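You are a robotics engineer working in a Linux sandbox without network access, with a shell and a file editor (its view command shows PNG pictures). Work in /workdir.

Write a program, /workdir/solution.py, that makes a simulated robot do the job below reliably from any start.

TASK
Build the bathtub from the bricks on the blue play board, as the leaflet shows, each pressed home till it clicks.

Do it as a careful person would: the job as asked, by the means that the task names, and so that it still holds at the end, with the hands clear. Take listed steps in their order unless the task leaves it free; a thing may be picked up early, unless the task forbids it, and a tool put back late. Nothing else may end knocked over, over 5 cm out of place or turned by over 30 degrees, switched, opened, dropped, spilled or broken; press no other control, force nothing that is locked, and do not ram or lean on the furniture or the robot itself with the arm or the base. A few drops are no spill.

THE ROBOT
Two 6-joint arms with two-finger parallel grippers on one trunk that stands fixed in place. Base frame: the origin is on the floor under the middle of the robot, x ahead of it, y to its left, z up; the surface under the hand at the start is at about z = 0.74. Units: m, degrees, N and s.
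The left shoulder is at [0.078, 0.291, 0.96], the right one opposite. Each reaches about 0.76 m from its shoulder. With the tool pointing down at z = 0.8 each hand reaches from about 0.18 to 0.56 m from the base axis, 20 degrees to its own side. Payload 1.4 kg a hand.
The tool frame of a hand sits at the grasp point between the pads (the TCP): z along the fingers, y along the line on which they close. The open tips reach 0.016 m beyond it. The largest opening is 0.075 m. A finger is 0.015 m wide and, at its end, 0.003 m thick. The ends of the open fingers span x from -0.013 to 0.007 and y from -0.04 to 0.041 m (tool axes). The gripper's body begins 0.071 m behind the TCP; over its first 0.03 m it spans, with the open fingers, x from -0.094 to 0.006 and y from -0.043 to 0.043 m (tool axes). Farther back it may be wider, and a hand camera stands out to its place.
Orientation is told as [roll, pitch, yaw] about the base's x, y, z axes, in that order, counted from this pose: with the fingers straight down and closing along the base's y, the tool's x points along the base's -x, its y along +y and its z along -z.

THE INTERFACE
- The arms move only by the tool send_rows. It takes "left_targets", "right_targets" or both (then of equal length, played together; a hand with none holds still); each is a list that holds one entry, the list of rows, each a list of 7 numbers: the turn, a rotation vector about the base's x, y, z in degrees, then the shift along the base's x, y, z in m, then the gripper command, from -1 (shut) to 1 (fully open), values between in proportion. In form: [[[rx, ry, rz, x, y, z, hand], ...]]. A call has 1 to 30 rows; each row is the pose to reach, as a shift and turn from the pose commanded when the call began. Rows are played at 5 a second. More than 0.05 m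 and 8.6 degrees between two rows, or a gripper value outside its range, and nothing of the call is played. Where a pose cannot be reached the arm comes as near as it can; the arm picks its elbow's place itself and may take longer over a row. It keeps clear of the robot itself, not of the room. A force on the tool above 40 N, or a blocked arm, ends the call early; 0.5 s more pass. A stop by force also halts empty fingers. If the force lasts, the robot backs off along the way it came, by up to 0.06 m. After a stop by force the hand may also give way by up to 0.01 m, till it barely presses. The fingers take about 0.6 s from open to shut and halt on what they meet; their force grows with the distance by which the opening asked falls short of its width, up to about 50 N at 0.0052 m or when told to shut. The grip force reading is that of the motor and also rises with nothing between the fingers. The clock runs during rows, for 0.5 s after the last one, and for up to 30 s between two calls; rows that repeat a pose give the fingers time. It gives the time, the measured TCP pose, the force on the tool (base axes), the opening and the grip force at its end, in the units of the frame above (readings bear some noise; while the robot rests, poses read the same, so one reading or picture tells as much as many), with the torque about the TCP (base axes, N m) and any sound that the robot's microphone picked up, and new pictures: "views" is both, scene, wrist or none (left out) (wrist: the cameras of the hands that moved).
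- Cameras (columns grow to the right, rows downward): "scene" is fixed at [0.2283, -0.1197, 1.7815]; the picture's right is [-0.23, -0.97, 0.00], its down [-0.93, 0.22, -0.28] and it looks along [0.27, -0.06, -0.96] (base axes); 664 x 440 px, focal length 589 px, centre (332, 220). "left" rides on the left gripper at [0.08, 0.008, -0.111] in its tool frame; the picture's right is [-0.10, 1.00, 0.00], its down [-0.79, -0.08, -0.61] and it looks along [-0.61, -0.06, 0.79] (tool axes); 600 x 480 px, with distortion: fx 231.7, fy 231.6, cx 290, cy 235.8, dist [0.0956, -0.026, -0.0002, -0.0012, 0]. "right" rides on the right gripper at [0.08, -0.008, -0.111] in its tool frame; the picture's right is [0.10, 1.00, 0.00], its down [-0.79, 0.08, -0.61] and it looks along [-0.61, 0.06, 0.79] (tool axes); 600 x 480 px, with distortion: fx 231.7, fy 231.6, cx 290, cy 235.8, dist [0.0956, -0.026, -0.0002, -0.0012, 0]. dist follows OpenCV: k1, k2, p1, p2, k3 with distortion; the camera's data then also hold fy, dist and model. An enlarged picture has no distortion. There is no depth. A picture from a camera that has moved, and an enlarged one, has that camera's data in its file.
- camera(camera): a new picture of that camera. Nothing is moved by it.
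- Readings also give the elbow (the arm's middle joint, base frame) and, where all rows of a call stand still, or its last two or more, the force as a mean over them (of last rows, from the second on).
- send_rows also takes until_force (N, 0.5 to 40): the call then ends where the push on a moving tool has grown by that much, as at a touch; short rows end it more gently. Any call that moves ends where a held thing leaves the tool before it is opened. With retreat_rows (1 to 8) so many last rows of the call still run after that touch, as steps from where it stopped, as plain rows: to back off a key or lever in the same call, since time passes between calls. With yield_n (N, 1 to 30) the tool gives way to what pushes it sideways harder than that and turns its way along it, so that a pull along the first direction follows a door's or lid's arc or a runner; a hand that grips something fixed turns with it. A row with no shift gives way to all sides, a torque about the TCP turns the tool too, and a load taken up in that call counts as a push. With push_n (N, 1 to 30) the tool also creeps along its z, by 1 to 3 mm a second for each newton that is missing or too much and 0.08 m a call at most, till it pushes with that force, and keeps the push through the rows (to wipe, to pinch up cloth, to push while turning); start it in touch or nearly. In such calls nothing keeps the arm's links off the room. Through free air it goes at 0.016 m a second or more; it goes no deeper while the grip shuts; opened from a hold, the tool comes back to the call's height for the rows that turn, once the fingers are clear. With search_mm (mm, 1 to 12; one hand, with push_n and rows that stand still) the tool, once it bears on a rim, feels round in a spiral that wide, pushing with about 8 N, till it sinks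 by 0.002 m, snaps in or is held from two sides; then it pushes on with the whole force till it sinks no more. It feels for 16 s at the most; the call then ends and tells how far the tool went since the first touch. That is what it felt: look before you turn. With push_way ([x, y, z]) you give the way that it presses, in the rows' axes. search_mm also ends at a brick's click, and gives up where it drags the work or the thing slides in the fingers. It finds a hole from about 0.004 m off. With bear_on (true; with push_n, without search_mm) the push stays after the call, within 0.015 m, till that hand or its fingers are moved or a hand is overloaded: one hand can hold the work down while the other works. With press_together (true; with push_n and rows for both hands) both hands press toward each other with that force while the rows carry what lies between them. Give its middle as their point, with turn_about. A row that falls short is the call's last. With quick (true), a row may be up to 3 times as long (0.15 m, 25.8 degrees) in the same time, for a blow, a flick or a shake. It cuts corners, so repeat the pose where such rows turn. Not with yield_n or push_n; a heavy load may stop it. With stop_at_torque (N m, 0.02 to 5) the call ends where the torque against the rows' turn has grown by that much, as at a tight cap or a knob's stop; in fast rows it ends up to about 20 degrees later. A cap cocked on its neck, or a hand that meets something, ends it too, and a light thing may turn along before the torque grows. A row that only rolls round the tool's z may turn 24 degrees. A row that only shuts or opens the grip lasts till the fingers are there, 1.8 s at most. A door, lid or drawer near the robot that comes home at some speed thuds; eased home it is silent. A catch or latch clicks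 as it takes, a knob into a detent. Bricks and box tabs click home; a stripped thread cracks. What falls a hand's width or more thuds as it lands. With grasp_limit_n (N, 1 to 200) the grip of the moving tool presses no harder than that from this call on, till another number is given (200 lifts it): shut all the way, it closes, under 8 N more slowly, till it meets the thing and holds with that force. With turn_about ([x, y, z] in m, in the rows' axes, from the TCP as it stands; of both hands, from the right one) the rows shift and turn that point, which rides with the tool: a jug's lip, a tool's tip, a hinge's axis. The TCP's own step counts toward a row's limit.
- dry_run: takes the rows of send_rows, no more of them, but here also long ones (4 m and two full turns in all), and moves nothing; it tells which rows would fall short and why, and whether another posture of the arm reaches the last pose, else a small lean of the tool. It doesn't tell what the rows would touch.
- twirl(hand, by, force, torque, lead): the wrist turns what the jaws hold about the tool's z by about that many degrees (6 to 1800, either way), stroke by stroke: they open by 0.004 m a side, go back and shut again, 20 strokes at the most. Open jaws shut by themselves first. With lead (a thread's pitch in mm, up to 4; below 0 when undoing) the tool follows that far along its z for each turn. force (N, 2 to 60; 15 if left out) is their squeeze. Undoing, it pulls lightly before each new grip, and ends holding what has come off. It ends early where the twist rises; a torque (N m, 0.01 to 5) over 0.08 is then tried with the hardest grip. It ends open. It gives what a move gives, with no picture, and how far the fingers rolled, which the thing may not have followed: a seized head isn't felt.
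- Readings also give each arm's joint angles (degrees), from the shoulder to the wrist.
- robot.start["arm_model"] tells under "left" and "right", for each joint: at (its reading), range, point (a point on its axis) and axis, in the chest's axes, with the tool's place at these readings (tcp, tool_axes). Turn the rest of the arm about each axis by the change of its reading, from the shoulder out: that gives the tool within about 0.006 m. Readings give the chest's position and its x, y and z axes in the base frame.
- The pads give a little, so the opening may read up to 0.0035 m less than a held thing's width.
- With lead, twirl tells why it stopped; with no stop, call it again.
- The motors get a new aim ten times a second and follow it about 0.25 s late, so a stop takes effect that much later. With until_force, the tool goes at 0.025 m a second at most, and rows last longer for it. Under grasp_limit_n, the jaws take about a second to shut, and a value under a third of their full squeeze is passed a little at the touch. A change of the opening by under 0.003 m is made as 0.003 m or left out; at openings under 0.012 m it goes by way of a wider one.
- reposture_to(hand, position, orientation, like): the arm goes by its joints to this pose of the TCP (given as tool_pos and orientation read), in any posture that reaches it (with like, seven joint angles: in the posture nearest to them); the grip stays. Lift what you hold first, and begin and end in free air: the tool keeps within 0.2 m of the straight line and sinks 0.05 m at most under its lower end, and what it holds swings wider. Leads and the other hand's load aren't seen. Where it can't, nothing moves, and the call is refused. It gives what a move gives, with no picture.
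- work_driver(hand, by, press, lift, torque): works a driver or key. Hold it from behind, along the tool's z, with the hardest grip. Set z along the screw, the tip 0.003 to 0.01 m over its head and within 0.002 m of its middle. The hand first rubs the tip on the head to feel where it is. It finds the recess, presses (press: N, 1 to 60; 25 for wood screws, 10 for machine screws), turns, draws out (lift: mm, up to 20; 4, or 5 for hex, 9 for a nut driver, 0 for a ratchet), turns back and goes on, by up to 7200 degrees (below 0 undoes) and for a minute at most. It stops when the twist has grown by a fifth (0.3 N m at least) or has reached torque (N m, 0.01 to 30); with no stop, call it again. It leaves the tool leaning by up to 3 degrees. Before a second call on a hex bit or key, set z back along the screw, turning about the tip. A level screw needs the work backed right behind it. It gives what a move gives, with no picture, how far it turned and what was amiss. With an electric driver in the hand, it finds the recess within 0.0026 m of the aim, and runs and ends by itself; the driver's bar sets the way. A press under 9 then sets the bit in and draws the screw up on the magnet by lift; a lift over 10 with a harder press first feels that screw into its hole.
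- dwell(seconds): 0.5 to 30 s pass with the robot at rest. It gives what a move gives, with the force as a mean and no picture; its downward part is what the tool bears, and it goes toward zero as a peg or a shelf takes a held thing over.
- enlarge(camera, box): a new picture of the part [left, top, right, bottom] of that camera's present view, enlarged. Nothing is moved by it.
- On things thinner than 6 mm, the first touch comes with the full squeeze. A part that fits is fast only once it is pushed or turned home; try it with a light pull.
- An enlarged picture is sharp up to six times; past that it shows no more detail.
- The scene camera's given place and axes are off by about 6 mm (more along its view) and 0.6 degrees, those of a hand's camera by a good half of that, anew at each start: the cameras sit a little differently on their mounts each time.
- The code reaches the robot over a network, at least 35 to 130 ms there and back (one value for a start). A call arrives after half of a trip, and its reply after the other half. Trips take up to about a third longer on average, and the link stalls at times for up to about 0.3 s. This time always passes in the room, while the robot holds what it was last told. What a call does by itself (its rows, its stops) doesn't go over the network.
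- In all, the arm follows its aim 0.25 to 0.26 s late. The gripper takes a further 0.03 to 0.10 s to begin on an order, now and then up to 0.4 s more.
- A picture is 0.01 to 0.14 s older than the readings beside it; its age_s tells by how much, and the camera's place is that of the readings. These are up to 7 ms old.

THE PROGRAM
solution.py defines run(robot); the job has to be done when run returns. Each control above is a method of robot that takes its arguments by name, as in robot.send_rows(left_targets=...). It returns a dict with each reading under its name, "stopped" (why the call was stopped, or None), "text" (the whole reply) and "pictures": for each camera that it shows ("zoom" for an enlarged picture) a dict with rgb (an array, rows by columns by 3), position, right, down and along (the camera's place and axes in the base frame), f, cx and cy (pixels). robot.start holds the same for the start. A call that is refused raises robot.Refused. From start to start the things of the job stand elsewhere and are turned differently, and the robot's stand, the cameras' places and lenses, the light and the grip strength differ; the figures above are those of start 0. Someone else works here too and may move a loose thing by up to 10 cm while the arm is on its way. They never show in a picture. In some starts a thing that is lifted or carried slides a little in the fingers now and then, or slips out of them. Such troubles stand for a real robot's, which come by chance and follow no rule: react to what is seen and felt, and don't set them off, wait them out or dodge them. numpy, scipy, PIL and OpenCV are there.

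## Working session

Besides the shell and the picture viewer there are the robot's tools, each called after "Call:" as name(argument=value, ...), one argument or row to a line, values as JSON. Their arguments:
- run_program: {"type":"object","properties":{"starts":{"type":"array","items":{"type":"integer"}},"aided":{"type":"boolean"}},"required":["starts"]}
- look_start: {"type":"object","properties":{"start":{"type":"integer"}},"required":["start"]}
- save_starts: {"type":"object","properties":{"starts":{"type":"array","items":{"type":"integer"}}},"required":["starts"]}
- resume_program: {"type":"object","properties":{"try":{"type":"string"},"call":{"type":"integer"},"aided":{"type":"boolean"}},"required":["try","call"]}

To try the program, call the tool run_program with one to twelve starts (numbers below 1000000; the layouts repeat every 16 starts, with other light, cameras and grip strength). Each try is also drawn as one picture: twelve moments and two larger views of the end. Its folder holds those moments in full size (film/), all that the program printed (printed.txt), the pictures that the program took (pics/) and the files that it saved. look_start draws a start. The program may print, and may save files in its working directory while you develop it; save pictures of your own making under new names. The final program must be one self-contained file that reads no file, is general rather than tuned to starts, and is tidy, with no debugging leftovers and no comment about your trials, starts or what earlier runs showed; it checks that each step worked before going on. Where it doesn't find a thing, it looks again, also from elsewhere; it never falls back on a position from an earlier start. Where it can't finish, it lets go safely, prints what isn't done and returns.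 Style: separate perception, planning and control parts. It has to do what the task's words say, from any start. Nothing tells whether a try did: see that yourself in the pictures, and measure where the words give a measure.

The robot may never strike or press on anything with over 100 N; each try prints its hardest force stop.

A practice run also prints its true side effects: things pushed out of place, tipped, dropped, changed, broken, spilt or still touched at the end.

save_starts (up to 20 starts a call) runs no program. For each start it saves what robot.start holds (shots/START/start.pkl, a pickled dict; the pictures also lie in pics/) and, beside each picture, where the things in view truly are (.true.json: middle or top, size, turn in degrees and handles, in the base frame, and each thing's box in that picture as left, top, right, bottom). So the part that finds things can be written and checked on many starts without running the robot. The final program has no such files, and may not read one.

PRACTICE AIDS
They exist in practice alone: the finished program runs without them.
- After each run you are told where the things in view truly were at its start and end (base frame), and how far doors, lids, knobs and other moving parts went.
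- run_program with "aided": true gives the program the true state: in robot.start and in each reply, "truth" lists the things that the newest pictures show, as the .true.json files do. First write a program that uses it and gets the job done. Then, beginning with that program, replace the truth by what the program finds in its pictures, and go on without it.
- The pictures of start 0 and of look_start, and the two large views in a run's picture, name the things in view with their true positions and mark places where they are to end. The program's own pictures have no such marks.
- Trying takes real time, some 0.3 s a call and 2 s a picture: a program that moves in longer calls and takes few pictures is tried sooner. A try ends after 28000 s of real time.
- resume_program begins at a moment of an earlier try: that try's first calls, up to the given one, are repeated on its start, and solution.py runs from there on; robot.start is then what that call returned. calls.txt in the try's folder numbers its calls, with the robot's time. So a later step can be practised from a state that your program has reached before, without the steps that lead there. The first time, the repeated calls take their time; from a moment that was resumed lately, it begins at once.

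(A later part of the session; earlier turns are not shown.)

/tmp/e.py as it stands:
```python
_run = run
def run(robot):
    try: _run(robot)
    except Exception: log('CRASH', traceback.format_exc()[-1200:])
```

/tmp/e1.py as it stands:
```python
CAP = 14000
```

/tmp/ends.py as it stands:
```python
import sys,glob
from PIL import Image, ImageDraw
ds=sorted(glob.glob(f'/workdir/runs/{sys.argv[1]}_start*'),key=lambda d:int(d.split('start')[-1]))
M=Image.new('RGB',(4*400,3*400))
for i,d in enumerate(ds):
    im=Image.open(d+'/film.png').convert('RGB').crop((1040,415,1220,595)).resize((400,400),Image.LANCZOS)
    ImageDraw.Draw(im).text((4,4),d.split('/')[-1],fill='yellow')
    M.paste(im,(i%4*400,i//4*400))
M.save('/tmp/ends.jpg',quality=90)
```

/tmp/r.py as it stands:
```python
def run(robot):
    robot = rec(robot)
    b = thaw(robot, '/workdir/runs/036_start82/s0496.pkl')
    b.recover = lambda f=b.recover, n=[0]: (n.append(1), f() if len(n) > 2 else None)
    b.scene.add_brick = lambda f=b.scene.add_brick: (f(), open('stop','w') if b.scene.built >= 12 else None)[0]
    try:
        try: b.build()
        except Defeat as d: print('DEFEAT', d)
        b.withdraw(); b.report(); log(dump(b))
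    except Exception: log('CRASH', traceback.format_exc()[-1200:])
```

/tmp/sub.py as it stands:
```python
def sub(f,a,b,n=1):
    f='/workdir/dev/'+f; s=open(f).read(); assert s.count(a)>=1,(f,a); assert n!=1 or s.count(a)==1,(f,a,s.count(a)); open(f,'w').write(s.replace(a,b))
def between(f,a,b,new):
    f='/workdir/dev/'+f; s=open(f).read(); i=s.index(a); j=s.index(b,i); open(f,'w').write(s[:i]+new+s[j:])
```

```bash
cd /workdir/dev; ls -la; wc -l g*.py; ls /workdir/runs | tail -30; ls /tmp/sub.py /tmp/c /tmp/r.py /tmp/e.py /tmp/e1.py /tmp/ends.py
```

```text
total 348
drwxr-xr-x  2 agent agent   4096 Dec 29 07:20 .
drwxr-xr-x 14 agent agent   4096 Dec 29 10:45 ..
-rw-r--r--  1 agent agent 122935 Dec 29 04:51 final.py
-rw-r--r--  1 agent agent   2641 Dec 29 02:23 g0_geom.py
-rw-r--r--  1 agent agent   3674 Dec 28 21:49 g0b_bricks.py
-rw-r--r--  1 agent agent  19755 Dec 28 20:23 g1_vision.py
-rw-r--r--  1 agent agent   5178 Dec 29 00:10 g2_kin.py
-rw-r--r--  1 agent agent  35910 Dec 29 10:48 g3_survey.py
-rw-r--r--  1 agent agent  27333 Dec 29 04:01 g4_plan.py
-rw-r--r--  1 agent agent  11677 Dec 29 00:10 g5_arm.py
-rw-r--r--  1 agent agent  24478 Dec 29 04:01 g6_build.py
-rw-r--r--  1 agent agent   1442 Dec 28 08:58 kin0.py
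-rwxr-xr-x  1 agent agent    212 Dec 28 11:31 mk.sh
-rw-r--r--  1 agent agent    875 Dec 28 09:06 mont.py
-rw-r--r--  1 agent agent   1051 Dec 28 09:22 plot.py
-rw-r--r--  1 agent agent    345 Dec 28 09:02 rec.py
-rw-r--r--  1 agent agent   2626 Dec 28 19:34 replay.py
-rw-r--r--  1 agent agent    702 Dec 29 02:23 strip.py
-rw-r--r--  1 agent agent   1586 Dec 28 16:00 util.py
-rw-r--r--  1 agent agent   1037 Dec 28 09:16 x_arm0.py
-rw-r--r--  1 agent agent   2734 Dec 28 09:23 x_arm1.py
-rw-r--r--  1 agent agent  28186 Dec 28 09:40 x_base.py
-rw-r--r--  1 agent agent   3354 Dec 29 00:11 x_dev.py
-rw-r--r--  1 agent agent   5146 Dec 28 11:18 x_tail.py
   100 g0_geom.py
   102 g0b_bricks.py
   394 g1_vision.py
    97 g2_kin.py
   689 g3_survey.py
   533 g4_plan.py
   231 g5_arm.py
   506 g6_build.py
  2652 total
036_start79
036_start80
036_start81
036_start82
036_start83
037_start82
038_start84
038_start85
038_start86
038_start87
038_start88
038_start89
038_start90
038_start91
038_start92
038_start93
038_start94
038_start95
039_start100
039_start101
039_start102
039_start103
039_start104
039_start105
039_start106
039_start107
039_start96
039_start97
039_start98
039_start99
/tmp/e.py
/tmp/e1.py
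/tmp/ends.py
/tmp/r.py
/tmp/sub.py

/tmp/c:
a.py
b.py
c.py
d.py
d0.txt
d1.txt
lib.py
```

```bash
cd /workdir/dev; cat g6_build.py
```

```text
# =============================================================================
# Control: the job
# =============================================================================

SURVEY_ROUNDS = ((0, 385), (12, 385), (6, 375), (-8, 300))
PRESSING, TAMPING = (29, 38), (24, 36)
JUST_GRIPPED, CARRIED = (3, 0.5, 0.1), (0.15, 0.5, 4)
FLUSH = 1.5
MOVES_PER_BRICK, SEARCHES = 16, 3


class Defeat(Exception):
    """The job cannot be finished."""


class Handler:
    """Looks at the table with the cameras of both hands, picks parts up and sets them down."""

    def __init__(self, robot):
        self.right, self.left = self.arms = Arm(robot, "right"), Arm(robot, "left")
        self.scene, self.rounds = Scene(), cycle(SURVEY_ROUNDS)
        self.active, self.held = self.right, None

    @property
    def held_place(self):
        return self.active.pose @ inverse(self.held.hold)

    @property
    def is_low(self):
        return self.active.pose[2, 3] < BOARD + 140

    @property
    def grip_is_empty(self):
        return self.active.width < self.held.grasp.width - 5

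    def check_grip(self):
        if self.held is not None and self.grip_is_empty:
            raise Setback(f"the {self.held.part.kind} slipped out")

    def travel(self, arm, goal, opening=None):
        """Move one arm to a pose over all parts, after the other arm has made room."""
        if self.active is not arm:
            self.active = self.left if arm is self.right else self.right
            self.travel(self.active, resting(self.active))
            self.active, arm.adrift = arm, True
        scene, load = self.scene, []
        if self.held is not None:
            scene = scene.without(self.held.part)
            load = [apply(inverse(self.held.hold), self.held.part.model.edges[::8, :3])]
        arm.anchor()
        clear, onward = route(arm, scene, goal, max(arm.opening, opening or 0, arm.width), load)
        if clear and opening is not None:
            arm.follow(clear)
            clear = []
        arm.follow(clear + onward, opening)
        self.check_grip()

    def view_from(self, arm, tool):
        """A top view and the upright parts in it. Since they stand level, they also tell the arm's error."""
        self.travel(arm, tool)
        if not arm.calibrated:
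            arm.calibrate()
        if arm.opening > 6:
            arm.rest(6, rows=3)
        view, board = arm.top_view(), self.scene.board
        found = find_upright(view, self.scene.built)
        change = levelling([(part.place, in_room_axes(fit.information, view.camera),
                             BOARD if board is None else board.ground(part.middle)) for part, fit in found.items()],
                           arm.pose[:3, 3], (5, 3, 3))
        arm.correct(change @ arm.pose)
        view.camera = change @ view.camera
        for part in found:
            part.place = change @ part.place
        keep(view, found)
        return view, list(found)

    def survey(self, near=None):
        """Look the table over till all bricks are known, first around a point if one is given."""
        scene, views = self.scene, []
        for part in scene.parts:
            part.fresh = False
        stations = lookouts(self.arms, *next(self.rounds))
        if near is not None:
            stations.sort(key=lambda station: norm(station[1][:2, 3] - near[:2]))
            stations.insert(0, lookout_over(self.arms, near))
        for count, station in enumerate(stations + lookouts(self.arms, *next(self.rounds)), 1):
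            views.append(self.view_from(*station))
            if scene.board is None and count >= len(stations):
                scene.board = find_board([board_rim(*view) for view in views])
            if scene.board is not None:
                scene.take_in(views)
                views = []
                log('survey', 'missing', [str(k) for k in scene.missing])
                if not scene.missing:
                    return

    def screens(self, part):
        """The things that may hide some of a part, as (model, pose)."""
        carried = self.held.part if self.held is not None else None
        return [(other.model, self.held_place if other is carried else other.place)
                for other in self.scene.without(part).parts
                if other is carried or norm(other.middle - part.middle) < 130 and not other.lost]

    def sight(self, part, reach, region=None):
        """Find a part near its known place, mend that place and the arm's error by it, and give the picture."""
        arm = self.active
        for reach in (reach, 30):
            picture = arm.picture(part.corners if region is None else region, reach + 5)
            found = find_near(picture, part, reach, self.screens(part))
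            if found is not None:
                break
        else:
            part.lost = True
            raise Setback(f"the {part.kind} is not where it was")
        up = found.place[:3, :3] @ up_axis(part.place)
        part.level &= angle_between(up, Z) < 5 or self.held is not None
        if part.level:
            pivot = shift(*arm.pose[:3, 3])
            change = pivot @ pose(turn_onto(up, Z)) @ inverse(pivot)
            change = shift(0, 0, part.middle[2] - apply(change, found.middle)[2]) @ change
            arm.correct(change @ arm.pose)
            found.place, picture.camera = change @ found.place, change @ picture.camera
        log('  sight moved', found.middle - part.middle, 'yaw %.1f' % difference(found.place, part.place)[5], 'E', arm.error)
        self.scene.relocate(part, found.place)
        return picture

    def sight_held(self, picture=None, spreads=CARRIED):
        """Measure how the held part sits in the fingers; False if it is not seen there."""
        arm, held, tub = self.active, self.held, self.scene.tub
        picture = picture or arm.picture(apply(self.held_place, held.part.model.corners), 8)
        others = [(tub.model, tub.place)] if tub not in (None, held.part) else []
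        hold = find_in_fingers(picture, arm.tool_in_camera, arm.width, held, spreads, others)
        if hold is not None:
            held.hold = hold
        return hold is not None

    def grip(self, arm, part, grasp):
        """Take hold of a part; False if it turns out to lie so that the grasp does not suit it."""
        log('PICK', part.kind, arm.side, 'at', part.middle, 'tilt %.0f' % part.tilt, 'studs' * grasp.by_studs, 'tool z', (part.place @ grasp.hold)[:3, 2], 't', arm.reply['time'])
        self.travel(arm, backed_off(part.place @ grasp.hold, 40), grasp.opening)
        self.sight(part, 24)
        for other in neighbours(self.scene, part, grasp):
            picture = arm.picture(other.corners, 19)
            found = find_near(picture, other, 14, self.screens(other), least_edges=60)
            if found is not None:
                log('  neighbour moved', found.middle - other.middle)
                other.place = settled(found, self.scene.board, picture.camera[:3, 3]) if other.level else found.place
        opening = widest_opening(arm, self.scene, part, grasp)
        if opening is None:
            log('UNSUITED', arm.margin(part.place @ grasp.hold))
            return False
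        tool = part.place @ grasp.hold
        arm.glide(backed_off(tool, 34), backed_off(tool, 9 if grasp.by_studs else 22), opening=opening)
        self.sight(part, 6)
        allowed = (1.8, 1.5, 1.4) if grasp.by_studs else (1.8, 3.5, 2.8 if grasp.lands else 1.4)
        if not self.home_in(part, grasp.hold, allowed, grasp.lands):
            log('UNSTRADDLED')
            arm.glide(backed_off(arm.pose, 40), free=False)
            return False
        arm.rest(0, rows=3)
        log('  shut w %.1f of %.1f' % (arm.width, grasp.width), 'from %.0f' % opening)
        if not -5 < arm.width - grasp.width < 2.5:
            arm.rest(opening, rows=3)
            raise Setback(f"the fingers did not close on the {part.kind}")
        error = difference(inverse(part.place @ grasp.hold) @ arm.pose, pose())
        hold = grasp.shut @ nudged(pose(), error * [1, 0, 1, 0, 1, 0])
        self.held = Held(part, grasp, hold, hold)
        self.sight_held(spreads=JUST_GRIPPED)
        self.held.anchor = self.held.hold
        return True

    def lift(self):
        lifted = shift(0, 0, 14) @ self.active.pose
        self.active.glide(lifted, backed_off(lifted, 12), pace=13)

    def home_in(self, part, hold, allowed, lands, region=None):
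        """Bring the tool to a pose in a part's frame; False if its error stays larger than allowed."""
        arm, gain, miss = self.active, np.full(3, 0.7), np.zeros(3)
        arm.glide(shift(0, 0, -2.5 * lands) @ part.place @ hold, pace=6, free=False)
        for attempt in range(7):
            self.sight(part, 6, region)
            error = apply(inverse(part.place @ hold), arm.pose[:3, 3])
            log('  at', error)
            if (np.abs(error) < allowed + attempt * np.array([0.2, 0.15, 0.2])).all():
                return True
            last, miss = miss, difference(arm.pose, part.place @ hold)[:3]
            gain[miss * last < -2] *= 0.55
            arm.trim(arm.pose[:3, 3], np.r_[gain * miss, 0], False, lands)
        return False

    def set_down(self, place):
        """Carry the held part to a place on the ground, and leave it there."""
        self.travel(self.active, shift(0, 0, 22) @ place @ self.held.hold)
        self.sight_held()
        self.active.lower(place @ self.held.hold)
        log('DOWN', self.held.part.kind, difference(self.held_place, place), 't', self.active.reply['time'])
        self.leave()

    def drag(self, place):
        """Slide the held part over the ground to a place, and leave it there."""
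        self.active.glide(shift(0, 0, -1) @ place @ self.held.hold, pace=6, free=False)
        log('DRAGGED', place[:3, 3], difference(self.held_place, place), 't', self.active.reply['time'])
        self.leave()

    def leave(self):
        """Let go of a part that rests on the ground, and see that it stands there."""
        arm, held, part = self.active, self.held, self.held.part
        part.place = self.held_place
        part.place = settled(part, self.scene.board, part.middle + 1000 * Z)
        part.level, part.view, self.held = True, None, None
        arm.rest(held.grasp.opening, rows=3)
        arm.glide(backed_off(arm.pose, 12), backed_off(arm.pose, 40), free=False)
        self.sight(part, 14)

    def let_go(self):
        """Let go of the held brick on the tub, and raise the hand."""
        arm, held, self.held = self.active, self.held, None
        self.scene.loose.remove(held.part)
        arm.rest(release_opening(held.grasp), rows=3)
        arm.glide(shift(0, 0, 26) @ arm.pose, pace=9, free=False)

    def empty_hand(self):
        """Put down what the hand still holds, and draw it back. A brick that the studs may hold stays on them."""
        arm, held = self.active, self.held
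        if held is not None:
            arm.rest(0)
            if self.grip_is_empty:
                held.part.lost, self.held = True, None
            elif held.perched:
                arm.lower(arm.pose)
                self.let_go()
            else:
                arm.glide(shift(0, 0, 25) @ arm.pose, free=False)
                spots = parking_spots(self.right, self.scene.board, arm.pose[:3, 3]) * (held.part.kind != BASE)
                place = plan_set_down(arm, self.scene, held.part, held.grasp, spots)
                return self.set_down(held.part.place if place is None else place)
        if self.is_low:
            arm.glide(backed_off(arm.pose, 35), free=False)

    def put_down_here(self):
        """As a last resort, lower a held part where it is till something bears it, and let go."""
        arm, held = self.active, self.held
        if held is not None:
            arm.lower(shift(0, 0, BOARD - apply(self.held_place, held.part.kind.corners)[:, 2].min()) @ arm.pose)
            self.held = None
            arm.rest(held.grasp.opening, rows=3)
            arm.glide(backed_off(arm.pose, 40), free=False)


class Builder(Handler):
    """Works through the leaflet with the right arm."""

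    def __init__(self, robot):
        super().__init__(robot)
        self.planner, self.fastened = Planner(self.arms, self.scene), 0
        self.setbacks = (Setback, robot.Refused, np.linalg.LinAlgError)

    @property
    def unclicked(self):
        """How many bricks on the tub are not home: each clicks as it goes home, and pops if it comes loose again."""
        return self.scene.built - sum(arm.clicks - arm.pops for arm in self.arms)

    def over_seat(self, step, height, shy=0.0):
        """The tool's pose with the held brick over its place, shy of the bricks beside it."""
        away = -shy * sum((direction for direction, _ in walls(step)), np.zeros(3))
        return self.scene.tub.place @ shift(*away + height * Z) @ step.place @ self.held.hold

    def around(self, step):
        """The corners of the region around a step's place."""
        x, y = np.maximum(step.kind.half[:2] + 2, 38)
        return apply(self.scene.tub.place @ step.place, list(product((-x, x), (-y, y), (0, 20))))

    def gauge(self, step, reach):
        """Where the held brick is from its place, seen in one picture of both."""
        tub = self.scene.tub
        self.check_grip()
        region = np.vstack([self.around(step), apply(self.held_place, self.held.part.model.corners)])
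        picture = self.sight(tub, reach, region)
        if not self.sight_held(picture) and reach > 8:
            raise Setback(f"the {step.kind} does not sit in the fingers as it should")
        reading = Reading(step, tub.place, self.held_place, picture.camera[:3, 3])
        log(' gauge', reading.error, 'h %.2f x %.2f lean %.2f' % (reading.centred_height, reading.across, reading.lean), 'level', reading.level, 't', self.right.reply['time'])
        return reading

    def set_brick(self, step):
        """Bring the held brick onto its studs, press it home and let go."""
        arm, held, scene = self.right, self.held, self.scene
        log('SET', step.kind)
        self.travel(arm, self.over_seat(step, max(scene.tub.model.high[2] - step.place[2, 3], 0) + 12, 2))
        self.gauge(step, 20)
        for _ in range(6):
            if finger_room(step, held.hold, held.grasp) < 0.3 or angle_between(held.hold[:3, 2], -Z) > 7:
                raise Setback(f"the {step.kind} has slid in the fingers")
            self.approach(step)
            held.perched = True
            if self.seat(step):
                self.let_go()
                return scene.add_brick()
            if self.is_caught(step):
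                self.let_go()
                return self.adopt(step)
            held.perched = False
            log('ANEW')
        raise Setback(f"the {step.kind} would not go onto its studs")

    def approach(self, step):
        """Lower the held brick onto its place in stages."""
        arm = self.right
        wall = max([STUD_HEIGHT] + [height for _, height in walls(step)])
        for height in (wall + 6, STUD_HEIGHT + 6) if wall > 10 else (wall + 5,):
            arm.glide(self.over_seat(step, height, 2.5 if wall > 10 else 0.6), free=False)
            if height > wall:
                arm.anchor()
            self.gauge(step, 5)
        arm.glide(self.over_seat(step, -1, 0.3), pace=5, free=False)

    def seat(self, step):
        """Hop the held brick about till the studs enter it, and press it; whether it clicked home."""
        arm, last, action, presses, stuck, clicked, doubt = self.right, None, None, 0, 0, False, 1.5
        for _ in range(26):
            reading = self.gauge(step, 4)
            if clicked and reading.is_home(2.3):
                return True
            if action == "hop":
                presses, stuck = (presses, stuck + 1) if reading.is_like(last) else (0, 0)
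            if action == "lower" and reading.height > last.height - 1:
                doubt = reading.clearance + 1
            on_studs = reading.on_studs(0.2 * min(stuck, 3))
            if reading.astray and not on_studs or presses > 3 or presses > 1 and reading.is_home(FLUSH):
                return False
            if on_studs and (action != "press" or presses == 1 and reading.centred_height < 3.7):
                action, presses, clicks = "press", presses + 1, arm.clicks
                arm.press(reading.middle, PRESSING[presses > 1], -reading.error[3:])
                clicked |= arm.clicks > clicks
            elif reading.clearance > doubt:
                action = "lower"
                arm.glide(self.over_seat(step, -1), pace=5, free=False)
            else:
                feeling = np.r_[0.45 * turn(137 * presses * Z)[0, :2], 0, 0] * (presses > 1)
                again, action = action == "hop" and reading.level == last.level, "hop"
                log('   hop', reading.miss + feeling, 'lift %.2f' % arm.lift, arm.slack[:, 3:].ravel())
                arm.trim(reading.place[:3, 3], reading.miss + feeling, again, True)
            last = reading
        return False

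    def is_caught(self, step):
        """Whether the studs hold the held brick: lifted a little, it does not come away from the tub."""
        arm, before = self.right, self.gauge(step, 4)
        if before.is_home(FLUSH) or before.height > 9:
            return before.is_home(FLUSH)
        start = arm.pose
        arm.glide(shift(0, 0, 10) @ start, pace=5, free=False)
        caught = self.gauge(step, 6).height < before.height + 2.5
        log('CAUGHT' if caught else 'FREE', difference(arm.pose, start))
        if caught:
            arm.lower(start, 12)
        return caught

    def hover(self, step):
        """Hold the shut fingers over a step's place. Give their pose on its brick, and a picture of the place."""
        tub, tool = self.scene.tub, plan_tamping(self.right, self.scene, step)
        if tool is None:
            raise Setback(f"the place of the {step.kind} is out of reach")
        self.travel(self.right, backed_off(tub.place @ tool, 25), 0)
        return tool, self.sight(tub, 20, self.around(step))

    def tamp(self, step, tool, force):
        """Press a step's brick with the shut fingertips that hover over it; whether something was heard."""
        arm, tub = self.right, self.scene.tub
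        sounds = arm.clicks + arm.pops
        log('TAMP', step.kind, LEAFLET.index(step), 'unclicked', self.unclicked, 'call', arm.robot.calls)
        arm.glide(backed_off(tub.place @ tool, 9), pace=8, free=False)
        self.sight(tub, 6, self.around(step))
        if self.home_in(tub, tool, (2.2, 1.6, 5), True, self.around(step)):
            arm.press(apply(arm.pose, TIP * Z), force)
        arm.glide(shift(0, 0, 25) @ arm.pose, pace=9, free=False)
        return arm.clicks + arm.pops > sounds

    def adopt(self, step):
        """See to a brick that may be on the tub but has not clicked: tamp it home, or else list it as a loose one."""
        scene = self.scene
        brick = Part(step.kind, scene.tub.place @ step.place, model_of(step.kind))
        scene.loose.append(brick)
        log('ADOPT', step.kind)
        for force in (*TAMPING, None):
            tool, picture = self.hover(step)
            height = height_on_tub(picture, step, scene.tub)
            if height is None or height < FLUSH or force is None:
                break
            self.tamp(step, tool, force)
        scene.loose.remove(brick)
        if height is not None and height < FLUSH:
            return scene.add_brick()
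        brick.place = scene.tub.place @ shift(0, 0, STUD_HEIGHT) @ step.place
        brick = find_near(picture, brick, 25, [(scene.tub.model, scene.tub.place)], least_edges=40)
        scene.loose += [brick] * (brick is not None)

    def fasten(self):
        """Tamp the bricks that were set last, till all are known to be home."""
        scene = self.scene
        log('DONE', scene.built, 'unclicked', self.unclicked, 't', self.right.reply['time'], 'call', self.right.robot.calls, 'rt %.0f' % (time.time() - T0))
        if self.unclicked > 0:
            steps = [step for step in LEAFLET[:scene.built][::-1] if plan_tamping(self.right, scene, step) is not None]
            for force, step in product(TAMPING, steps[:5]):
                for _ in range(4):
                    if self.unclicked <= 0 or not self.tamp(step, self.hover(step)[0], force):
                        break
            log('FASTENED unclicked', self.unclicked)
        self.fastened = scene.built

    def advance(self):
        """Make the next move that the job needs."""
        scene, planner, step = self.scene, self.planner, LEAFLET[self.scene.built]
        if not scene.known(step.kind):
            raise Setback(f"the {step.kind} is not in sight")
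        move = planner.next_move()
        if move is None:
            raise Setback(f"no grasp leads on toward setting the {step.kind}")
        move.part.place = move.start
        planner.failures.append((move.arm, move.start @ move.grasp.hold))
        if not self.grip(move.arm, move.part, move.grasp):
            move.arm.adrift = True
            return
        planner.sitings[scene.built] += move.part is scene.tub
        if move.part is scene.tub and scene.built:
            self.drag(move.goal)
        elif move.goal is not None:
            self.lift()
            self.set_down(move.goal)
        else:
            self.lift()
            self.set_brick(step)
        scene.tub.place = facing_right(scene.tub.place, scene.built)
        planner.failures.clear()

    def recover(self):
        """Empty the hand and look again: first where the work is, and at last on the tub for the next brick."""
        scene, near = self.scene, None
        if scene.board is not None:
            self.active.adrift = True
            wanted = [part.middle for part in scene.known(scene.needed[:2][-1])]
            near = wanted[0] if wanted and not self.is_low else self.active.pose[:3, 3]
            self.empty_hand()
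        for _ in range(SEARCHES):
            self.survey(near)
            wanted = [step for step in LEAFLET[scene.built:][:1] if step.kind in scene.missing]
            if wanted and scene.known(BASE) and plan_tamping(self.right, scene, wanted[0]) is not None:
                self.adopt(wanted[0])
            unseen = [kind for kind in scene.needed[:2] if not scene.known(kind)]
            if not unseen:
                return
        raise Defeat(f"the {unseen[0]} is nowhere to be seen")

    def build(self):
        """Set all bricks, with a new look at the table after each setback."""
        moves, in_doubt = 0, True
        while self.fastened < len(LEAFLET):
            built = self.scene.built
            try:
                if in_doubt:
                    self.recover()
                    in_doubt = False
                log('== call', self.right.robot.calls, 'cpu %.0f rt %.0f' % (time.process_time(), time.time() - T0), freeze(self))
                if self.fastened < self.scene.built:
                    self.fasten()
                else:
                    self.advance()
            except self.setbacks as setback:
                print(f"Looking again, because {setback}.")
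                log('SETBACK call', self.right.robot.calls)
                in_doubt = True
            moves = moves + 1 if self.scene.built == built else 0
            if moves >= MOVES_PER_BRICK:
                raise Defeat("no move leads on")

    def withdraw(self):
        """Empty the hand and take it away from the table."""
        for action in (self.empty_hand, self.put_down_here, lambda: self.travel(self.right, resting(self.right))):
            try:
                action()
            except self.setbacks as setback:
                print(f"While drawing back, {setback}.")

    def report(self):
        left = [f"{step.kind} (step {step.number})" for step in LEAFLET[self.scene.built:]]
        if left:
            print("Not set: " + ", ".join(left))
        if self.unclicked > 0:
            print(f"Not heard to click home: {self.unclicked} of the bricks on the tub.")
        elif not left:
            print("The bathtub is built; every brick has clicked home.")


def run(robot):
    robot = rec(robot)
    builder = Builder(robot)
    try:
        builder.build()
    except Defeat as defeat:
        print(f"Giving up, because {defeat}.")
    finally:
        builder.withdraw()
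        builder.report()
        log(dump(builder))
```

```bash
cd /workdir/dev; cat g3_survey.py | head -400
```

```text
# =============================================================================
# Perception: finding bricks and the board from above
# =============================================================================

SCALE = 2.0
STUD_LEVEL = BOARD + 17
VIEW_LIMITS = np.array([310, 200])


@cache
def model_of(kind):
    return Model([(kind, pose())], 1.5 if kind.studs_x < 6 else 2.0, 16 if len(kind.studs) < 10 else 12)


@cache
def tub_model(count):
    """The base with the first so many bricks of the leaflet on it."""
    return Model([(BASE, pose())] + [(step.kind, step.place) for step in LEAFLET[:count]])


@dataclass(eq=False)
class Part:
    """A brick, or the base with all that is built on it, somewhere in the room."""

    kind: Kind
    place: np.ndarray
    model: Model
    evidence: float = 0.0
    level: bool = False
    fresh: bool = False
    view: object = None
    lost: bool = False

    @property
    def middle(self):
        return apply(self.place, [0, 0, self.kind.height / 2])

    @property
    def corners(self):
        return apply(self.place, self.model.corners)

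    @property
    def tilt(self):
        return angle_between(self.place[:3, 2], Z)

    @property
    def sure(self):
        """Stray edges can pass for a toppled brick, so it takes more evidence than one that shows its studs."""
        return not self.lost and (self.tilt < 45 or self.evidence > 0.69)

    @property
    def outline(self):
        return cv2.convexHull(apply(self.place, self.kind.corners)[:, :2].astype(np.float32))

    def overlaps(self, other):
        if self.kind == other.kind and norm(self.middle - other.middle) < (14 if self.view is other.view else 40):
            return True
        shared = cv2.intersectConvexConvex(self.outline, other.outline)[0]
        return shared > 0.3 * min(cv2.contourArea(self.outline), cv2.contourArea(other.outline))


def top_view(tiles, camera):
    """Join pictures from one camera pose into one that looks straight down from there."""
    f = SCALE * (camera[2, 3] - STUD_LEVEL)
    axes = turn(heading(camera[:3, 0]) * Z) @ np.diag([1.0, -1, -1])
    to_view = axes.T @ camera[:3, :3]
    rays = np.vstack([tile.ray(np.array([[0, 0], [0, 1], [1, 0], [1, 1]]) * tile.size) for tile in tiles]) @ to_view.T
    corners = np.clip(f * rays[:, :2] / np.maximum(rays[:, 2:], 0.05), -VIEW_LIMITS * SCALE, VIEW_LIMITS * SCALE)
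    origin, size = corners.min(0), tuple(np.ptp(corners, axis=0).astype(int))
    lens = np.array([[f, 0, -origin[0]], [0, f, -origin[1]], [0, 0, 1]])
    canvas, covered = np.zeros((*size[::-1], 3), np.float32), np.zeros(size[::-1], bool)
    for tile in tiles:
        warp = lens @ to_view @ np.linalg.inv([[tile.f, 0, tile.centre[0]], [0, tile.f, tile.centre[1]], [0, 0, 1]])
        colours = cv2.warpPerspective(tile.rgb, warp, size, flags=cv2.INTER_CUBIC, borderMode=cv2.BORDER_REPLICATE)
        valid = cv2.warpPerspective(1 - tile.blocked, warp, size, flags=cv2.INTER_NEAREST) > 0
        shared = valid & covered
        gain = canvas[shared].mean(0) / colours[shared].mean(0) if shared.sum() > 200 else 1.0
        canvas[valid & ~covered] = (colours * gain)[valid & ~covered]
        covered |= valid
    view = Picture(np.clip(canvas, 0, 255).astype(np.uint8), f, -origin, pose(axes, camera[:3, 3]))
    view.blocked = cv2.dilate((~covered).astype(np.uint8), np.ones((7, 7), np.uint8))
    return view


def on_level(view, pixels, height):
    """The points of the room that show at these pixels, if they lie at this height."""
    rays = view.ray(pixels) @ view.camera[:3, :3].T
    return view.camera[:3, 3] + rays * (height - view.camera[2, 3]) / rays[..., 2:]


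def hue(colour):
    colour = np.asarray(colour, float) + 4
    return colour / colour.sum(-1, keepdims=True)


def hue_error(hues, kind):
    """How far hues are from a kind's own; 1 where they are nearer to that of another kind of the same size."""
    errors = {other: np.linalg.norm(hues - hue(COLOURS[other.colour]), axis=-1)
              for other in KINDS if np.array_equal(other.half, kind.half)}
    return np.where(errors[kind] <= np.min(list(errors.values()), axis=0), errors[kind], 1.0)


def find_studs(view):
    """Pixels and colours of the studs in a top view: a dark hole inside a round rim."""
    log = np.log(view.smooth)
    gx, gy = cv2.Sobel(log, cv2.CV_32F, 1, 0, scale=1 / 8), cv2.Sobel(log, cv2.CV_32F, 0, 1, scale=1 / 8)
    mean = np.ones((1, 3), np.float32) / 3
    xx, yy, xy, gx, gy = [cv2.transform(v, mean) for v in (gx * gx, gy * gy, gx * gy, gx, gy)]
    weight = ((view.blocked == 0) / (xx + yy + 0.02 ** 2)).astype(np.float32)
    y, x = np.mgrid[-13:14, -13:14] / SCALE
    angle, score = np.arctan2(y, x), 0
    for field, radius, pattern in ((0.7 * gx * weight ** 0.5, HOLE_RADIUS, np.cos(angle)),
                                   (0.7 * gy * weight ** 0.5, HOLE_RADIUS, np.sin(angle)),
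                                   (0.3 * (xx - yy) * weight, STUD_RADIUS, np.cos(2 * angle)),
                                   (0.6 * xy * weight, STUD_RADIUS, np.sin(2 * angle))):
        ring = np.exp(-0.5 * ((np.hypot(x, y) - radius) / 0.35) ** 2)
        score = score + cv2.filter2D(field, -1, (ring * pattern / ring.sum()).astype(np.float32))
    rows, columns = np.nonzero((score >= cv2.dilate(score, np.ones((29, 29), np.uint8))) & (score > 0.57))
    return np.c_[columns, rows].astype(float), cv2.blur(view.rgb, (13, 13))[rows, columns]


def stud_grids(pixels, colours):
    """Studs of one colour on a common grid, each group as their numbers and their cells."""
    points, hues = pixels / SCALE, hue(colours)
    alike = np.linalg.norm(hues[:, None] - hues, axis=2) < 0.1
    misfit = np.abs(np.linalg.norm(points[:, None] - points, axis=2) - PITCH) + 99 * ~alike
    grids = []
    for seed, partner in sorted(zip(*np.nonzero(np.triu(misfit < 2.5))), key=misfit.__getitem__):
        if any(seed in cells and partner in cells for cells in grids):
            continue
        along = points[partner] - points[seed]
        axes = np.array([along, PITCH * unit(along[::-1] * [1, -1])])
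        cells, queue = {seed: np.zeros(2, int)}, [seed]
        for stud in queue:
            for move in ((1, 0), (-1, 0), (0, 1), (0, -1), (2, 0), (-2, 0)):
                miss = np.linalg.norm(points - points[stud] - move @ axes, axis=1) + 99 * ~alike[stud]
                if miss.min() < 2.5 and miss.argmin() not in cells:
                    cells[miss.argmin()] = cells[stud] + move
                    queue.append(miss.argmin())
        grids.append(cells)
    grids += [{i: np.zeros(2, int)} for i in range(len(points)) if not any(i in cells for cells in grids)]
    return [(list(cells), np.array(list(cells.values()))) for cells in grids]


def grid_places(view, kind, pixels, cells):
    """Level poses of a brick that explain a grid of studs and leave no stud in plain view unfound."""
    top = kind.height + STUD_HEIGHT
    points = on_level(view, pixels, BOARD + top)[:, :2] @ [1, 1j]
    studs = kind.studs + top * Z
    for quarter in range(2 if kind.symmetry == 180 else 1):
        grid = PITCH * (cells @ [1, 1j]) * 1j ** quarter
        grid -= grid.real.min() + 1j * grid.imag.min()
        yaw = np.angle(np.vdot(grid - grid.mean(), points - points.mean()))
        for corner in studs[:, :2] @ [1, 1j]:
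            own = grid + corner
            if own.real.max() < kind.half[0] and own.imag.max() < kind.half[1]:
                origin = points.mean() - own.mean() * np.exp(1j * yaw)
                place = pose(turn(np.degrees(yaw) * Z), (origin.real, origin.imag, BOARD))
                shown = view.usable(view.project(apply(inverse(view.camera) @ place, studs)), 10)
                if len(cells) >= max(0.72 * shown.sum(), 0.5 * len(studs)):
                    yield place


def green_patches(view):
    """For each green area: its points in the room, and the direction of its straight sides."""
    colours = cv2.blur(view.rgb, (5, 5)).astype(np.float32) + 4
    green = (colours[..., 1] > 1.3 * np.maximum(colours[..., 0], colours[..., 2])) & (view.blocked == 0)
    green = cv2.morphologyEx(green.astype(np.uint8), cv2.MORPH_OPEN, np.ones((5, 5), np.uint8))
    count, labels = cv2.connectedComponents(cv2.dilate(green, np.ones((41, 41), np.uint8)))
    for label in range(1, count):
        rows, columns = np.nonzero(green * (labels == label))
        if len(rows) > 3000:
            pixels = np.c_[columns, rows]
            hull = cv2.convexHull(pixels)[:, 0]
            rim = np.vstack([np.linspace(a, b, int(norm(b - a) / 4) + 1) for a, b in zip(hull, np.roll(hull, 1, 0))])
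            rim = rim[(cv2.dilate(view.blocked, np.ones((11, 11), np.uint8)) == 0)[tuple(rim.astype(int).T[::-1])]]
            points, rim = on_level(view, pixels[::5], BOARD + PLATE), on_level(view, rim, BOARD + PLATE)

            def straightness(yaw):
                own = (rim @ turn(yaw * Z))[:, :2]
                return np.exp(-np.minimum(own - own.min(0), own.max(0) - own) / 1.5).sum()

            if len(rim) > 20:
                yield points, max(np.arange(0, 90, 0.5), key=straightness)


def base_places(points, yaw):
    """Level poses in which the base covers these points and is flush with them on two sides."""
    for axes in (turn(yaw * Z), turn((yaw + 90) * Z)):
        low, high = np.percentile(points @ axes, (0.2, 99.8), axis=0)
        spare = (BASE.half - (high - low) / 2)[:2]
        if spare.min() > -9:
            for offset in product(*[(-room, room) if room > 2.5 else (0,) for room in spare]):
                yield pose(axes, axes @ np.r_[(low + high)[:2] / 2 + offset, BOARD])


def fit_part(view, kind, model, place, level=False):
    """Fit a part near a pose in the room; its evidence is the share of its edges that the picture shows."""
    back = inverse(view.camera)
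    shifts, turns = ((20, 20, 0.3), (0.2, 0.2, 20)) if level else ((20, 20, 6), (6, 6, 20))
    prior = belief(back @ place, back[:3, :3], shifts, turns)
    fit = refine(view, model, back @ place, (8, 6, 4, 4, 3, 2, 2), prior=prior)
    evidence = fit.support.sum() / len(model.seen_from(inverse(fit.place)[:3, 3]))
    return Part(kind, view.camera @ fit.place, model, evidence, level, True, view.token), fit


def find_tub(view, built):
    """The base with so many bricks on it, found by its colour, with its fit."""
    model, back, found = tub_model(built), inverse(view.camera), []
    for points, yaw in green_patches(view):
        for place, half_turn in product(base_places(points, yaw), (0,) if is_symmetric(built) else (0, 180)):
            place = back @ facing_right(place @ spin(Z, half_turn), built)
            fit = track(view, model, place, 6, belief(place, back[:3, :3], (10, 10, 4), (2, 2, 4)))
            if fit.score > 0.45:
                found.append(fit_part(view, BASE, model, view.camera @ fit.place))
    found = [(part, fit) for part, fit in found if fit.score > 0.6 and part.evidence > 0.35]
    return sorted(found, key=lambda entry: -entry[1].score)[:1]


def find_upright(view, built):
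    """The tub and all bricks of a top view that show their studs, each with its fit."""
    pixels, colours = find_studs(view)
    found = dict(find_tub(view, built))
    for members, cells in stud_grids(pixels, colours):
        colour = np.median(hue(colours[members]), axis=0)
        for kind in KINDS:
            if kind != BASE and hue_error(colour, kind) < 0.14:
                for place in grid_places(view, kind, pixels[members], cells):
                    part, fit = fit_part(view, kind, model_of(kind), place)
                    if fit.score < 0.78:
                        top = shift(*apply(place, kind.height * Z))
                        leaning = fit_part(view, kind, part.model, top @ spin(Y, -16) @ inverse(top) @ place)
                        part, fit = max((part, fit), leaning, key=lambda entry: entry[1].score)
                    if fit.score > 0.6 and part.evidence > 0.5:
                        found[part] = fit
    return {part: found[part] for part in without_doubles(found)}


def find_again(view, part):
    """A known part, if the view shows it at or near its place."""
    back = inverse(view.camera)
    place = back @ part.place
    fit = track(view, part.model, place, 14, belief(place, back[:3, :3], (10, 10, 3), (1, 1, 4)))
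    evidence = fit.support.sum() / len(part.model.seen_from(inverse(fit.place)[:3, 3]))
    again = Part(part.kind, view.camera @ fit.place, part.model, evidence - 0.1, part.level, True, view.token)
    if part.level:
        sight = again.middle - view.camera[:3, 3]
        again.place = shift(*sight * (part.middle[2] - again.middle[2]) / sight[2]) @ again.place
    return [again] if evidence > 0.55 and (part.kind == BASE or has_colour(view, again)) else []


def cover(view, parts):
    """A mask of the pixels that these parts take up."""
    mask = np.zeros_like(view.blocked)
    for part in parts:
        for kind, place in part.model.members:
            corners = kind.corners + np.sign(kind.corners - Z) * [1.5, 1.5, 0] + (kind.corners * Z > 0) * STUD_HEIGHT
            pixels = view.project(apply(inverse(view.camera) @ part.place @ place, corners))
            cv2.fillConvexPoly(mask, cv2.convexHull(np.clip(pixels, -1e4, 1e4).round().astype(np.int32)), 1)
    return mask


def like_colour(colours, kind):
    """Which colours of a picture's smoothed pixels may be those of a kind; a strong hue varies more with the light."""
    return hue_error(hue(colours - 14), kind) < 0.11 + 0.15 * norm(hue(COLOURS[kind.colour]) - 1 / 3)


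def has_colour(view, part, share=0.3):
    """Whether this share of a brick's place in the picture has the brick's colour."""
    mask, pixels = 0 * view.blocked, view.project(apply(inverse(view.camera) @ part.place, part.model.edges[:, :3]))
    cv2.fillConvexPoly(mask, cv2.convexHull(np.clip(pixels, -1e4, 1e4).round().astype(np.int32)), 1)
    alike = like_colour(view.smooth[mask > view.blocked], part.kind)
    return alike.sum() > share * len(alike)


def find_toppled(view, kind, known, board):
    """Bricks of a kind that lie on a side or on their studs, away from the known parts."""
    masked = view.masked(view.blocked | cover(view, known))
    back, model, guesses = inverse(view.camera), model_of(kind), []
    sides = [spin(X, 90), spin(Y, 90)][:(kind.height == BRICK) + (kind.studs_x == 2 * kind.studs_y)]
    middle = on_level(view, view.size / 2, TABLE)
    for attitude in (spin(X, 180), *sides):
        for yaw in np.arange(0, 360, min(15, 180 / kind.half[0])):
            place = set_on(spin(Z, yaw) @ attitude, kind, (*middle[:2], (TABLE + BOARD) / 2))
            rows = model.seen_from(apply(inverse(place), middle + 5000 * Z))
            upper = apply(place, rows[:, :3])[:, 2] > apply(place, model.centre)[2] - 3
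            rows = rows[upper & (np.abs(rows[:, 3:6] @ place[2, :3]) < 0.5)]
            table = slide(masked, rows[::1 + len(rows) // 120], back @ place, view.size.max() / 2, 4)
            guesses += [(value, view.camera @ moved_in_view(view, model, back @ place, pixels))
                        for value, pixels in peaks(table, 2, 4)]
    found = []
    for _, place in sorted(guesses, key=lambda guess: -guess[0])[:12]:
        for level in (False, True):
            part = Part(kind, place, model)
            part, _ = fit_part(masked, kind, model, settled(part, board, view.camera[:3, 3]), level)
            place = part.place
        before_leaflet = part.middle[0] < np.polyval(board.back, part.middle[1]) + 35
        if part.evidence > 0.58 and before_leaflet and has_colour(masked, part):
            found.append(part)
    return without_doubles(found)


def set_on(place, kind, spot):
    """The pose with this orientation that has the brick's middle over a spot and its lowest point on it."""
    points = np.vstack([kind.corners, kind.studs + (kind.height + STUD_HEIGHT) * Z]) @ place[:3, :3].T
    return pose(place[:3, :3], np.asarray(spot) - np.r_[points[:8, :2].mean(0), points[:, 2].min()])


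def up_axis(place):
    """The axis of a brick's own frame that points most nearly upward."""
    index = np.abs(place[2, :3]).argmax()
    return np.eye(3)[index] * np.sign(place[2, index])


def settled(part, board, eye):
    """A part's pose, set level on the ground along the line of sight."""
    place = part.place
    if part.kind.round and abs(place[2, 2]) < 0.7:
        place = place @ spin(Z, heading(place[2, :2]) - 90)
    place = pose(turn_onto(place[:3, :3] @ up_axis(place), Z) @ place[:3, :3])
    ground = float(board.ground(part.middle))
    height = Part(part.kind, set_on(place, part.kind, ground * Z), part.model).middle[2]
    middle = eye + (part.middle - eye) * (height - eye[2]) / (part.middle[2] - eye[2])
    return set_on(place, part.kind, (*middle[:2], ground))


def grounded(view, part, board):
    """The part level on its ground, unless the view plainly shows it leaning."""
    place = settled(part, board, view.camera[:3, 3])
    level, _ = fit_part(view, part.kind, part.model, place, level=True)
    if level.evidence > part.evidence - 0.03 or part.tilt < 2.5:
        level.place = settled(level, board, view.camera[:3, 3])
        return level
    rise = TABLE - apply(part.place, part.kind.corners)[:, 2].min()
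    if rise > -6:
        sight = part.middle - view.camera[:3, 3]
        part.place = shift(*sight * rise / sight[2]) @ part.place
    return part


def without_doubles(parts):
    kept = []
    for part in sorted(parts, key=lambda p: (p.lost, not p.sure, p.kind != BASE, -p.evidence - 0.3 * p.fresh)):
        if not any(part.overlaps(other) for other in kept):
            kept.append(part)
    return kept


def levelling(sightings, pivot, spreads):
    """The rise and the tilt about the pivot that set parts level on their ground.

    A sighting is a pose, its information matrix in the room's axes, and the height of its ground."""
    terms = []
    for place, information, ground in sightings:
        spread = 4 * np.linalg.inv(information + 1e-3 * np.eye(6))[2:5, 2:5] + np.diag([0.3, 0.1, 0.1]) ** 2
        x, y = np.radians(place[:2, 3] - pivot[:2])
        terms.append((np.array([[1, y, -x], [0, 1, 0], [0, 0, 1]]), np.linalg.inv(spread),
                      np.r_[ground - place[2, 3], turn_of(turn_onto(place[:3, 2], Z))[:2]]))
    change = np.zeros(3)
    for width in (30, 15, 8, 4, 3, 3):
        matrix, pull = np.diag(np.asarray(spreads, float) ** -2), np.zeros(3)
        for jacobian, weight, miss in terms:
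            rest = miss - jacobian @ change
            weight = weight / (1 + rest @ weight @ rest / width ** 2)
            matrix, pull = matrix + jacobian.T @ weight @ jacobian, pull + jacobian.T @ weight @ miss
        change = np.linalg.solve(matrix, pull)
    return shift(*pivot + change[0] * Z) @ pose(turn([*change[1:], 0])) @ shift(*-pivot)


def in_room_axes(information, camera):
    axes = np.kron(np.eye(2), camera[:3, :3])
    return axes @ information @ axes.T


@dataclass
class Board:
    """The play board: its front and back edges as lines x(y), and its ends."""

    front: np.ndarray
    back: np.ndarray
    ends: tuple

    def ground(self, points):
        x, y = np.asarray(points)[..., 0], np.asarray(points)[..., 1]
        inside = (x > np.polyval(self.front, y)) & (x < np.polyval(self.back, y))
        return np.where(inside & (y > self.ends[0]) & (y < self.ends[1]), BOARD, TABLE)


def board_rim(view, parts):
    """Points of the room where the blue board meets the table, each with its outward direction."""
    free = (view.blocked | cv2.dilate(cover(view, parts), np.ones((9, 9), np.uint8))) == 0
    smooth = cv2.blur(view.smooth, (5, 5))
    blueness = np.log(smooth[..., 2] / smooth[..., 0])
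    neutral = blueness[free & (np.abs(blueness) < 0.25)]
    blue = free & (blueness > (np.median(neutral) if len(neutral) else 0) + 0.24)
    blue = cv2.morphologyEx(blue.astype(np.uint8), cv2.MORPH_OPEN, np.ones((21, 21), np.uint8))
    table = cv2.morphologyEx((free & (blue == 0)).astype(np.uint8), cv2.MORPH_OPEN, np.ones((15, 15), np.uint8))
    rows, columns = np.nonzero(blue & cv2.dilate(table, np.ones((3, 3), np.uint8)))
```

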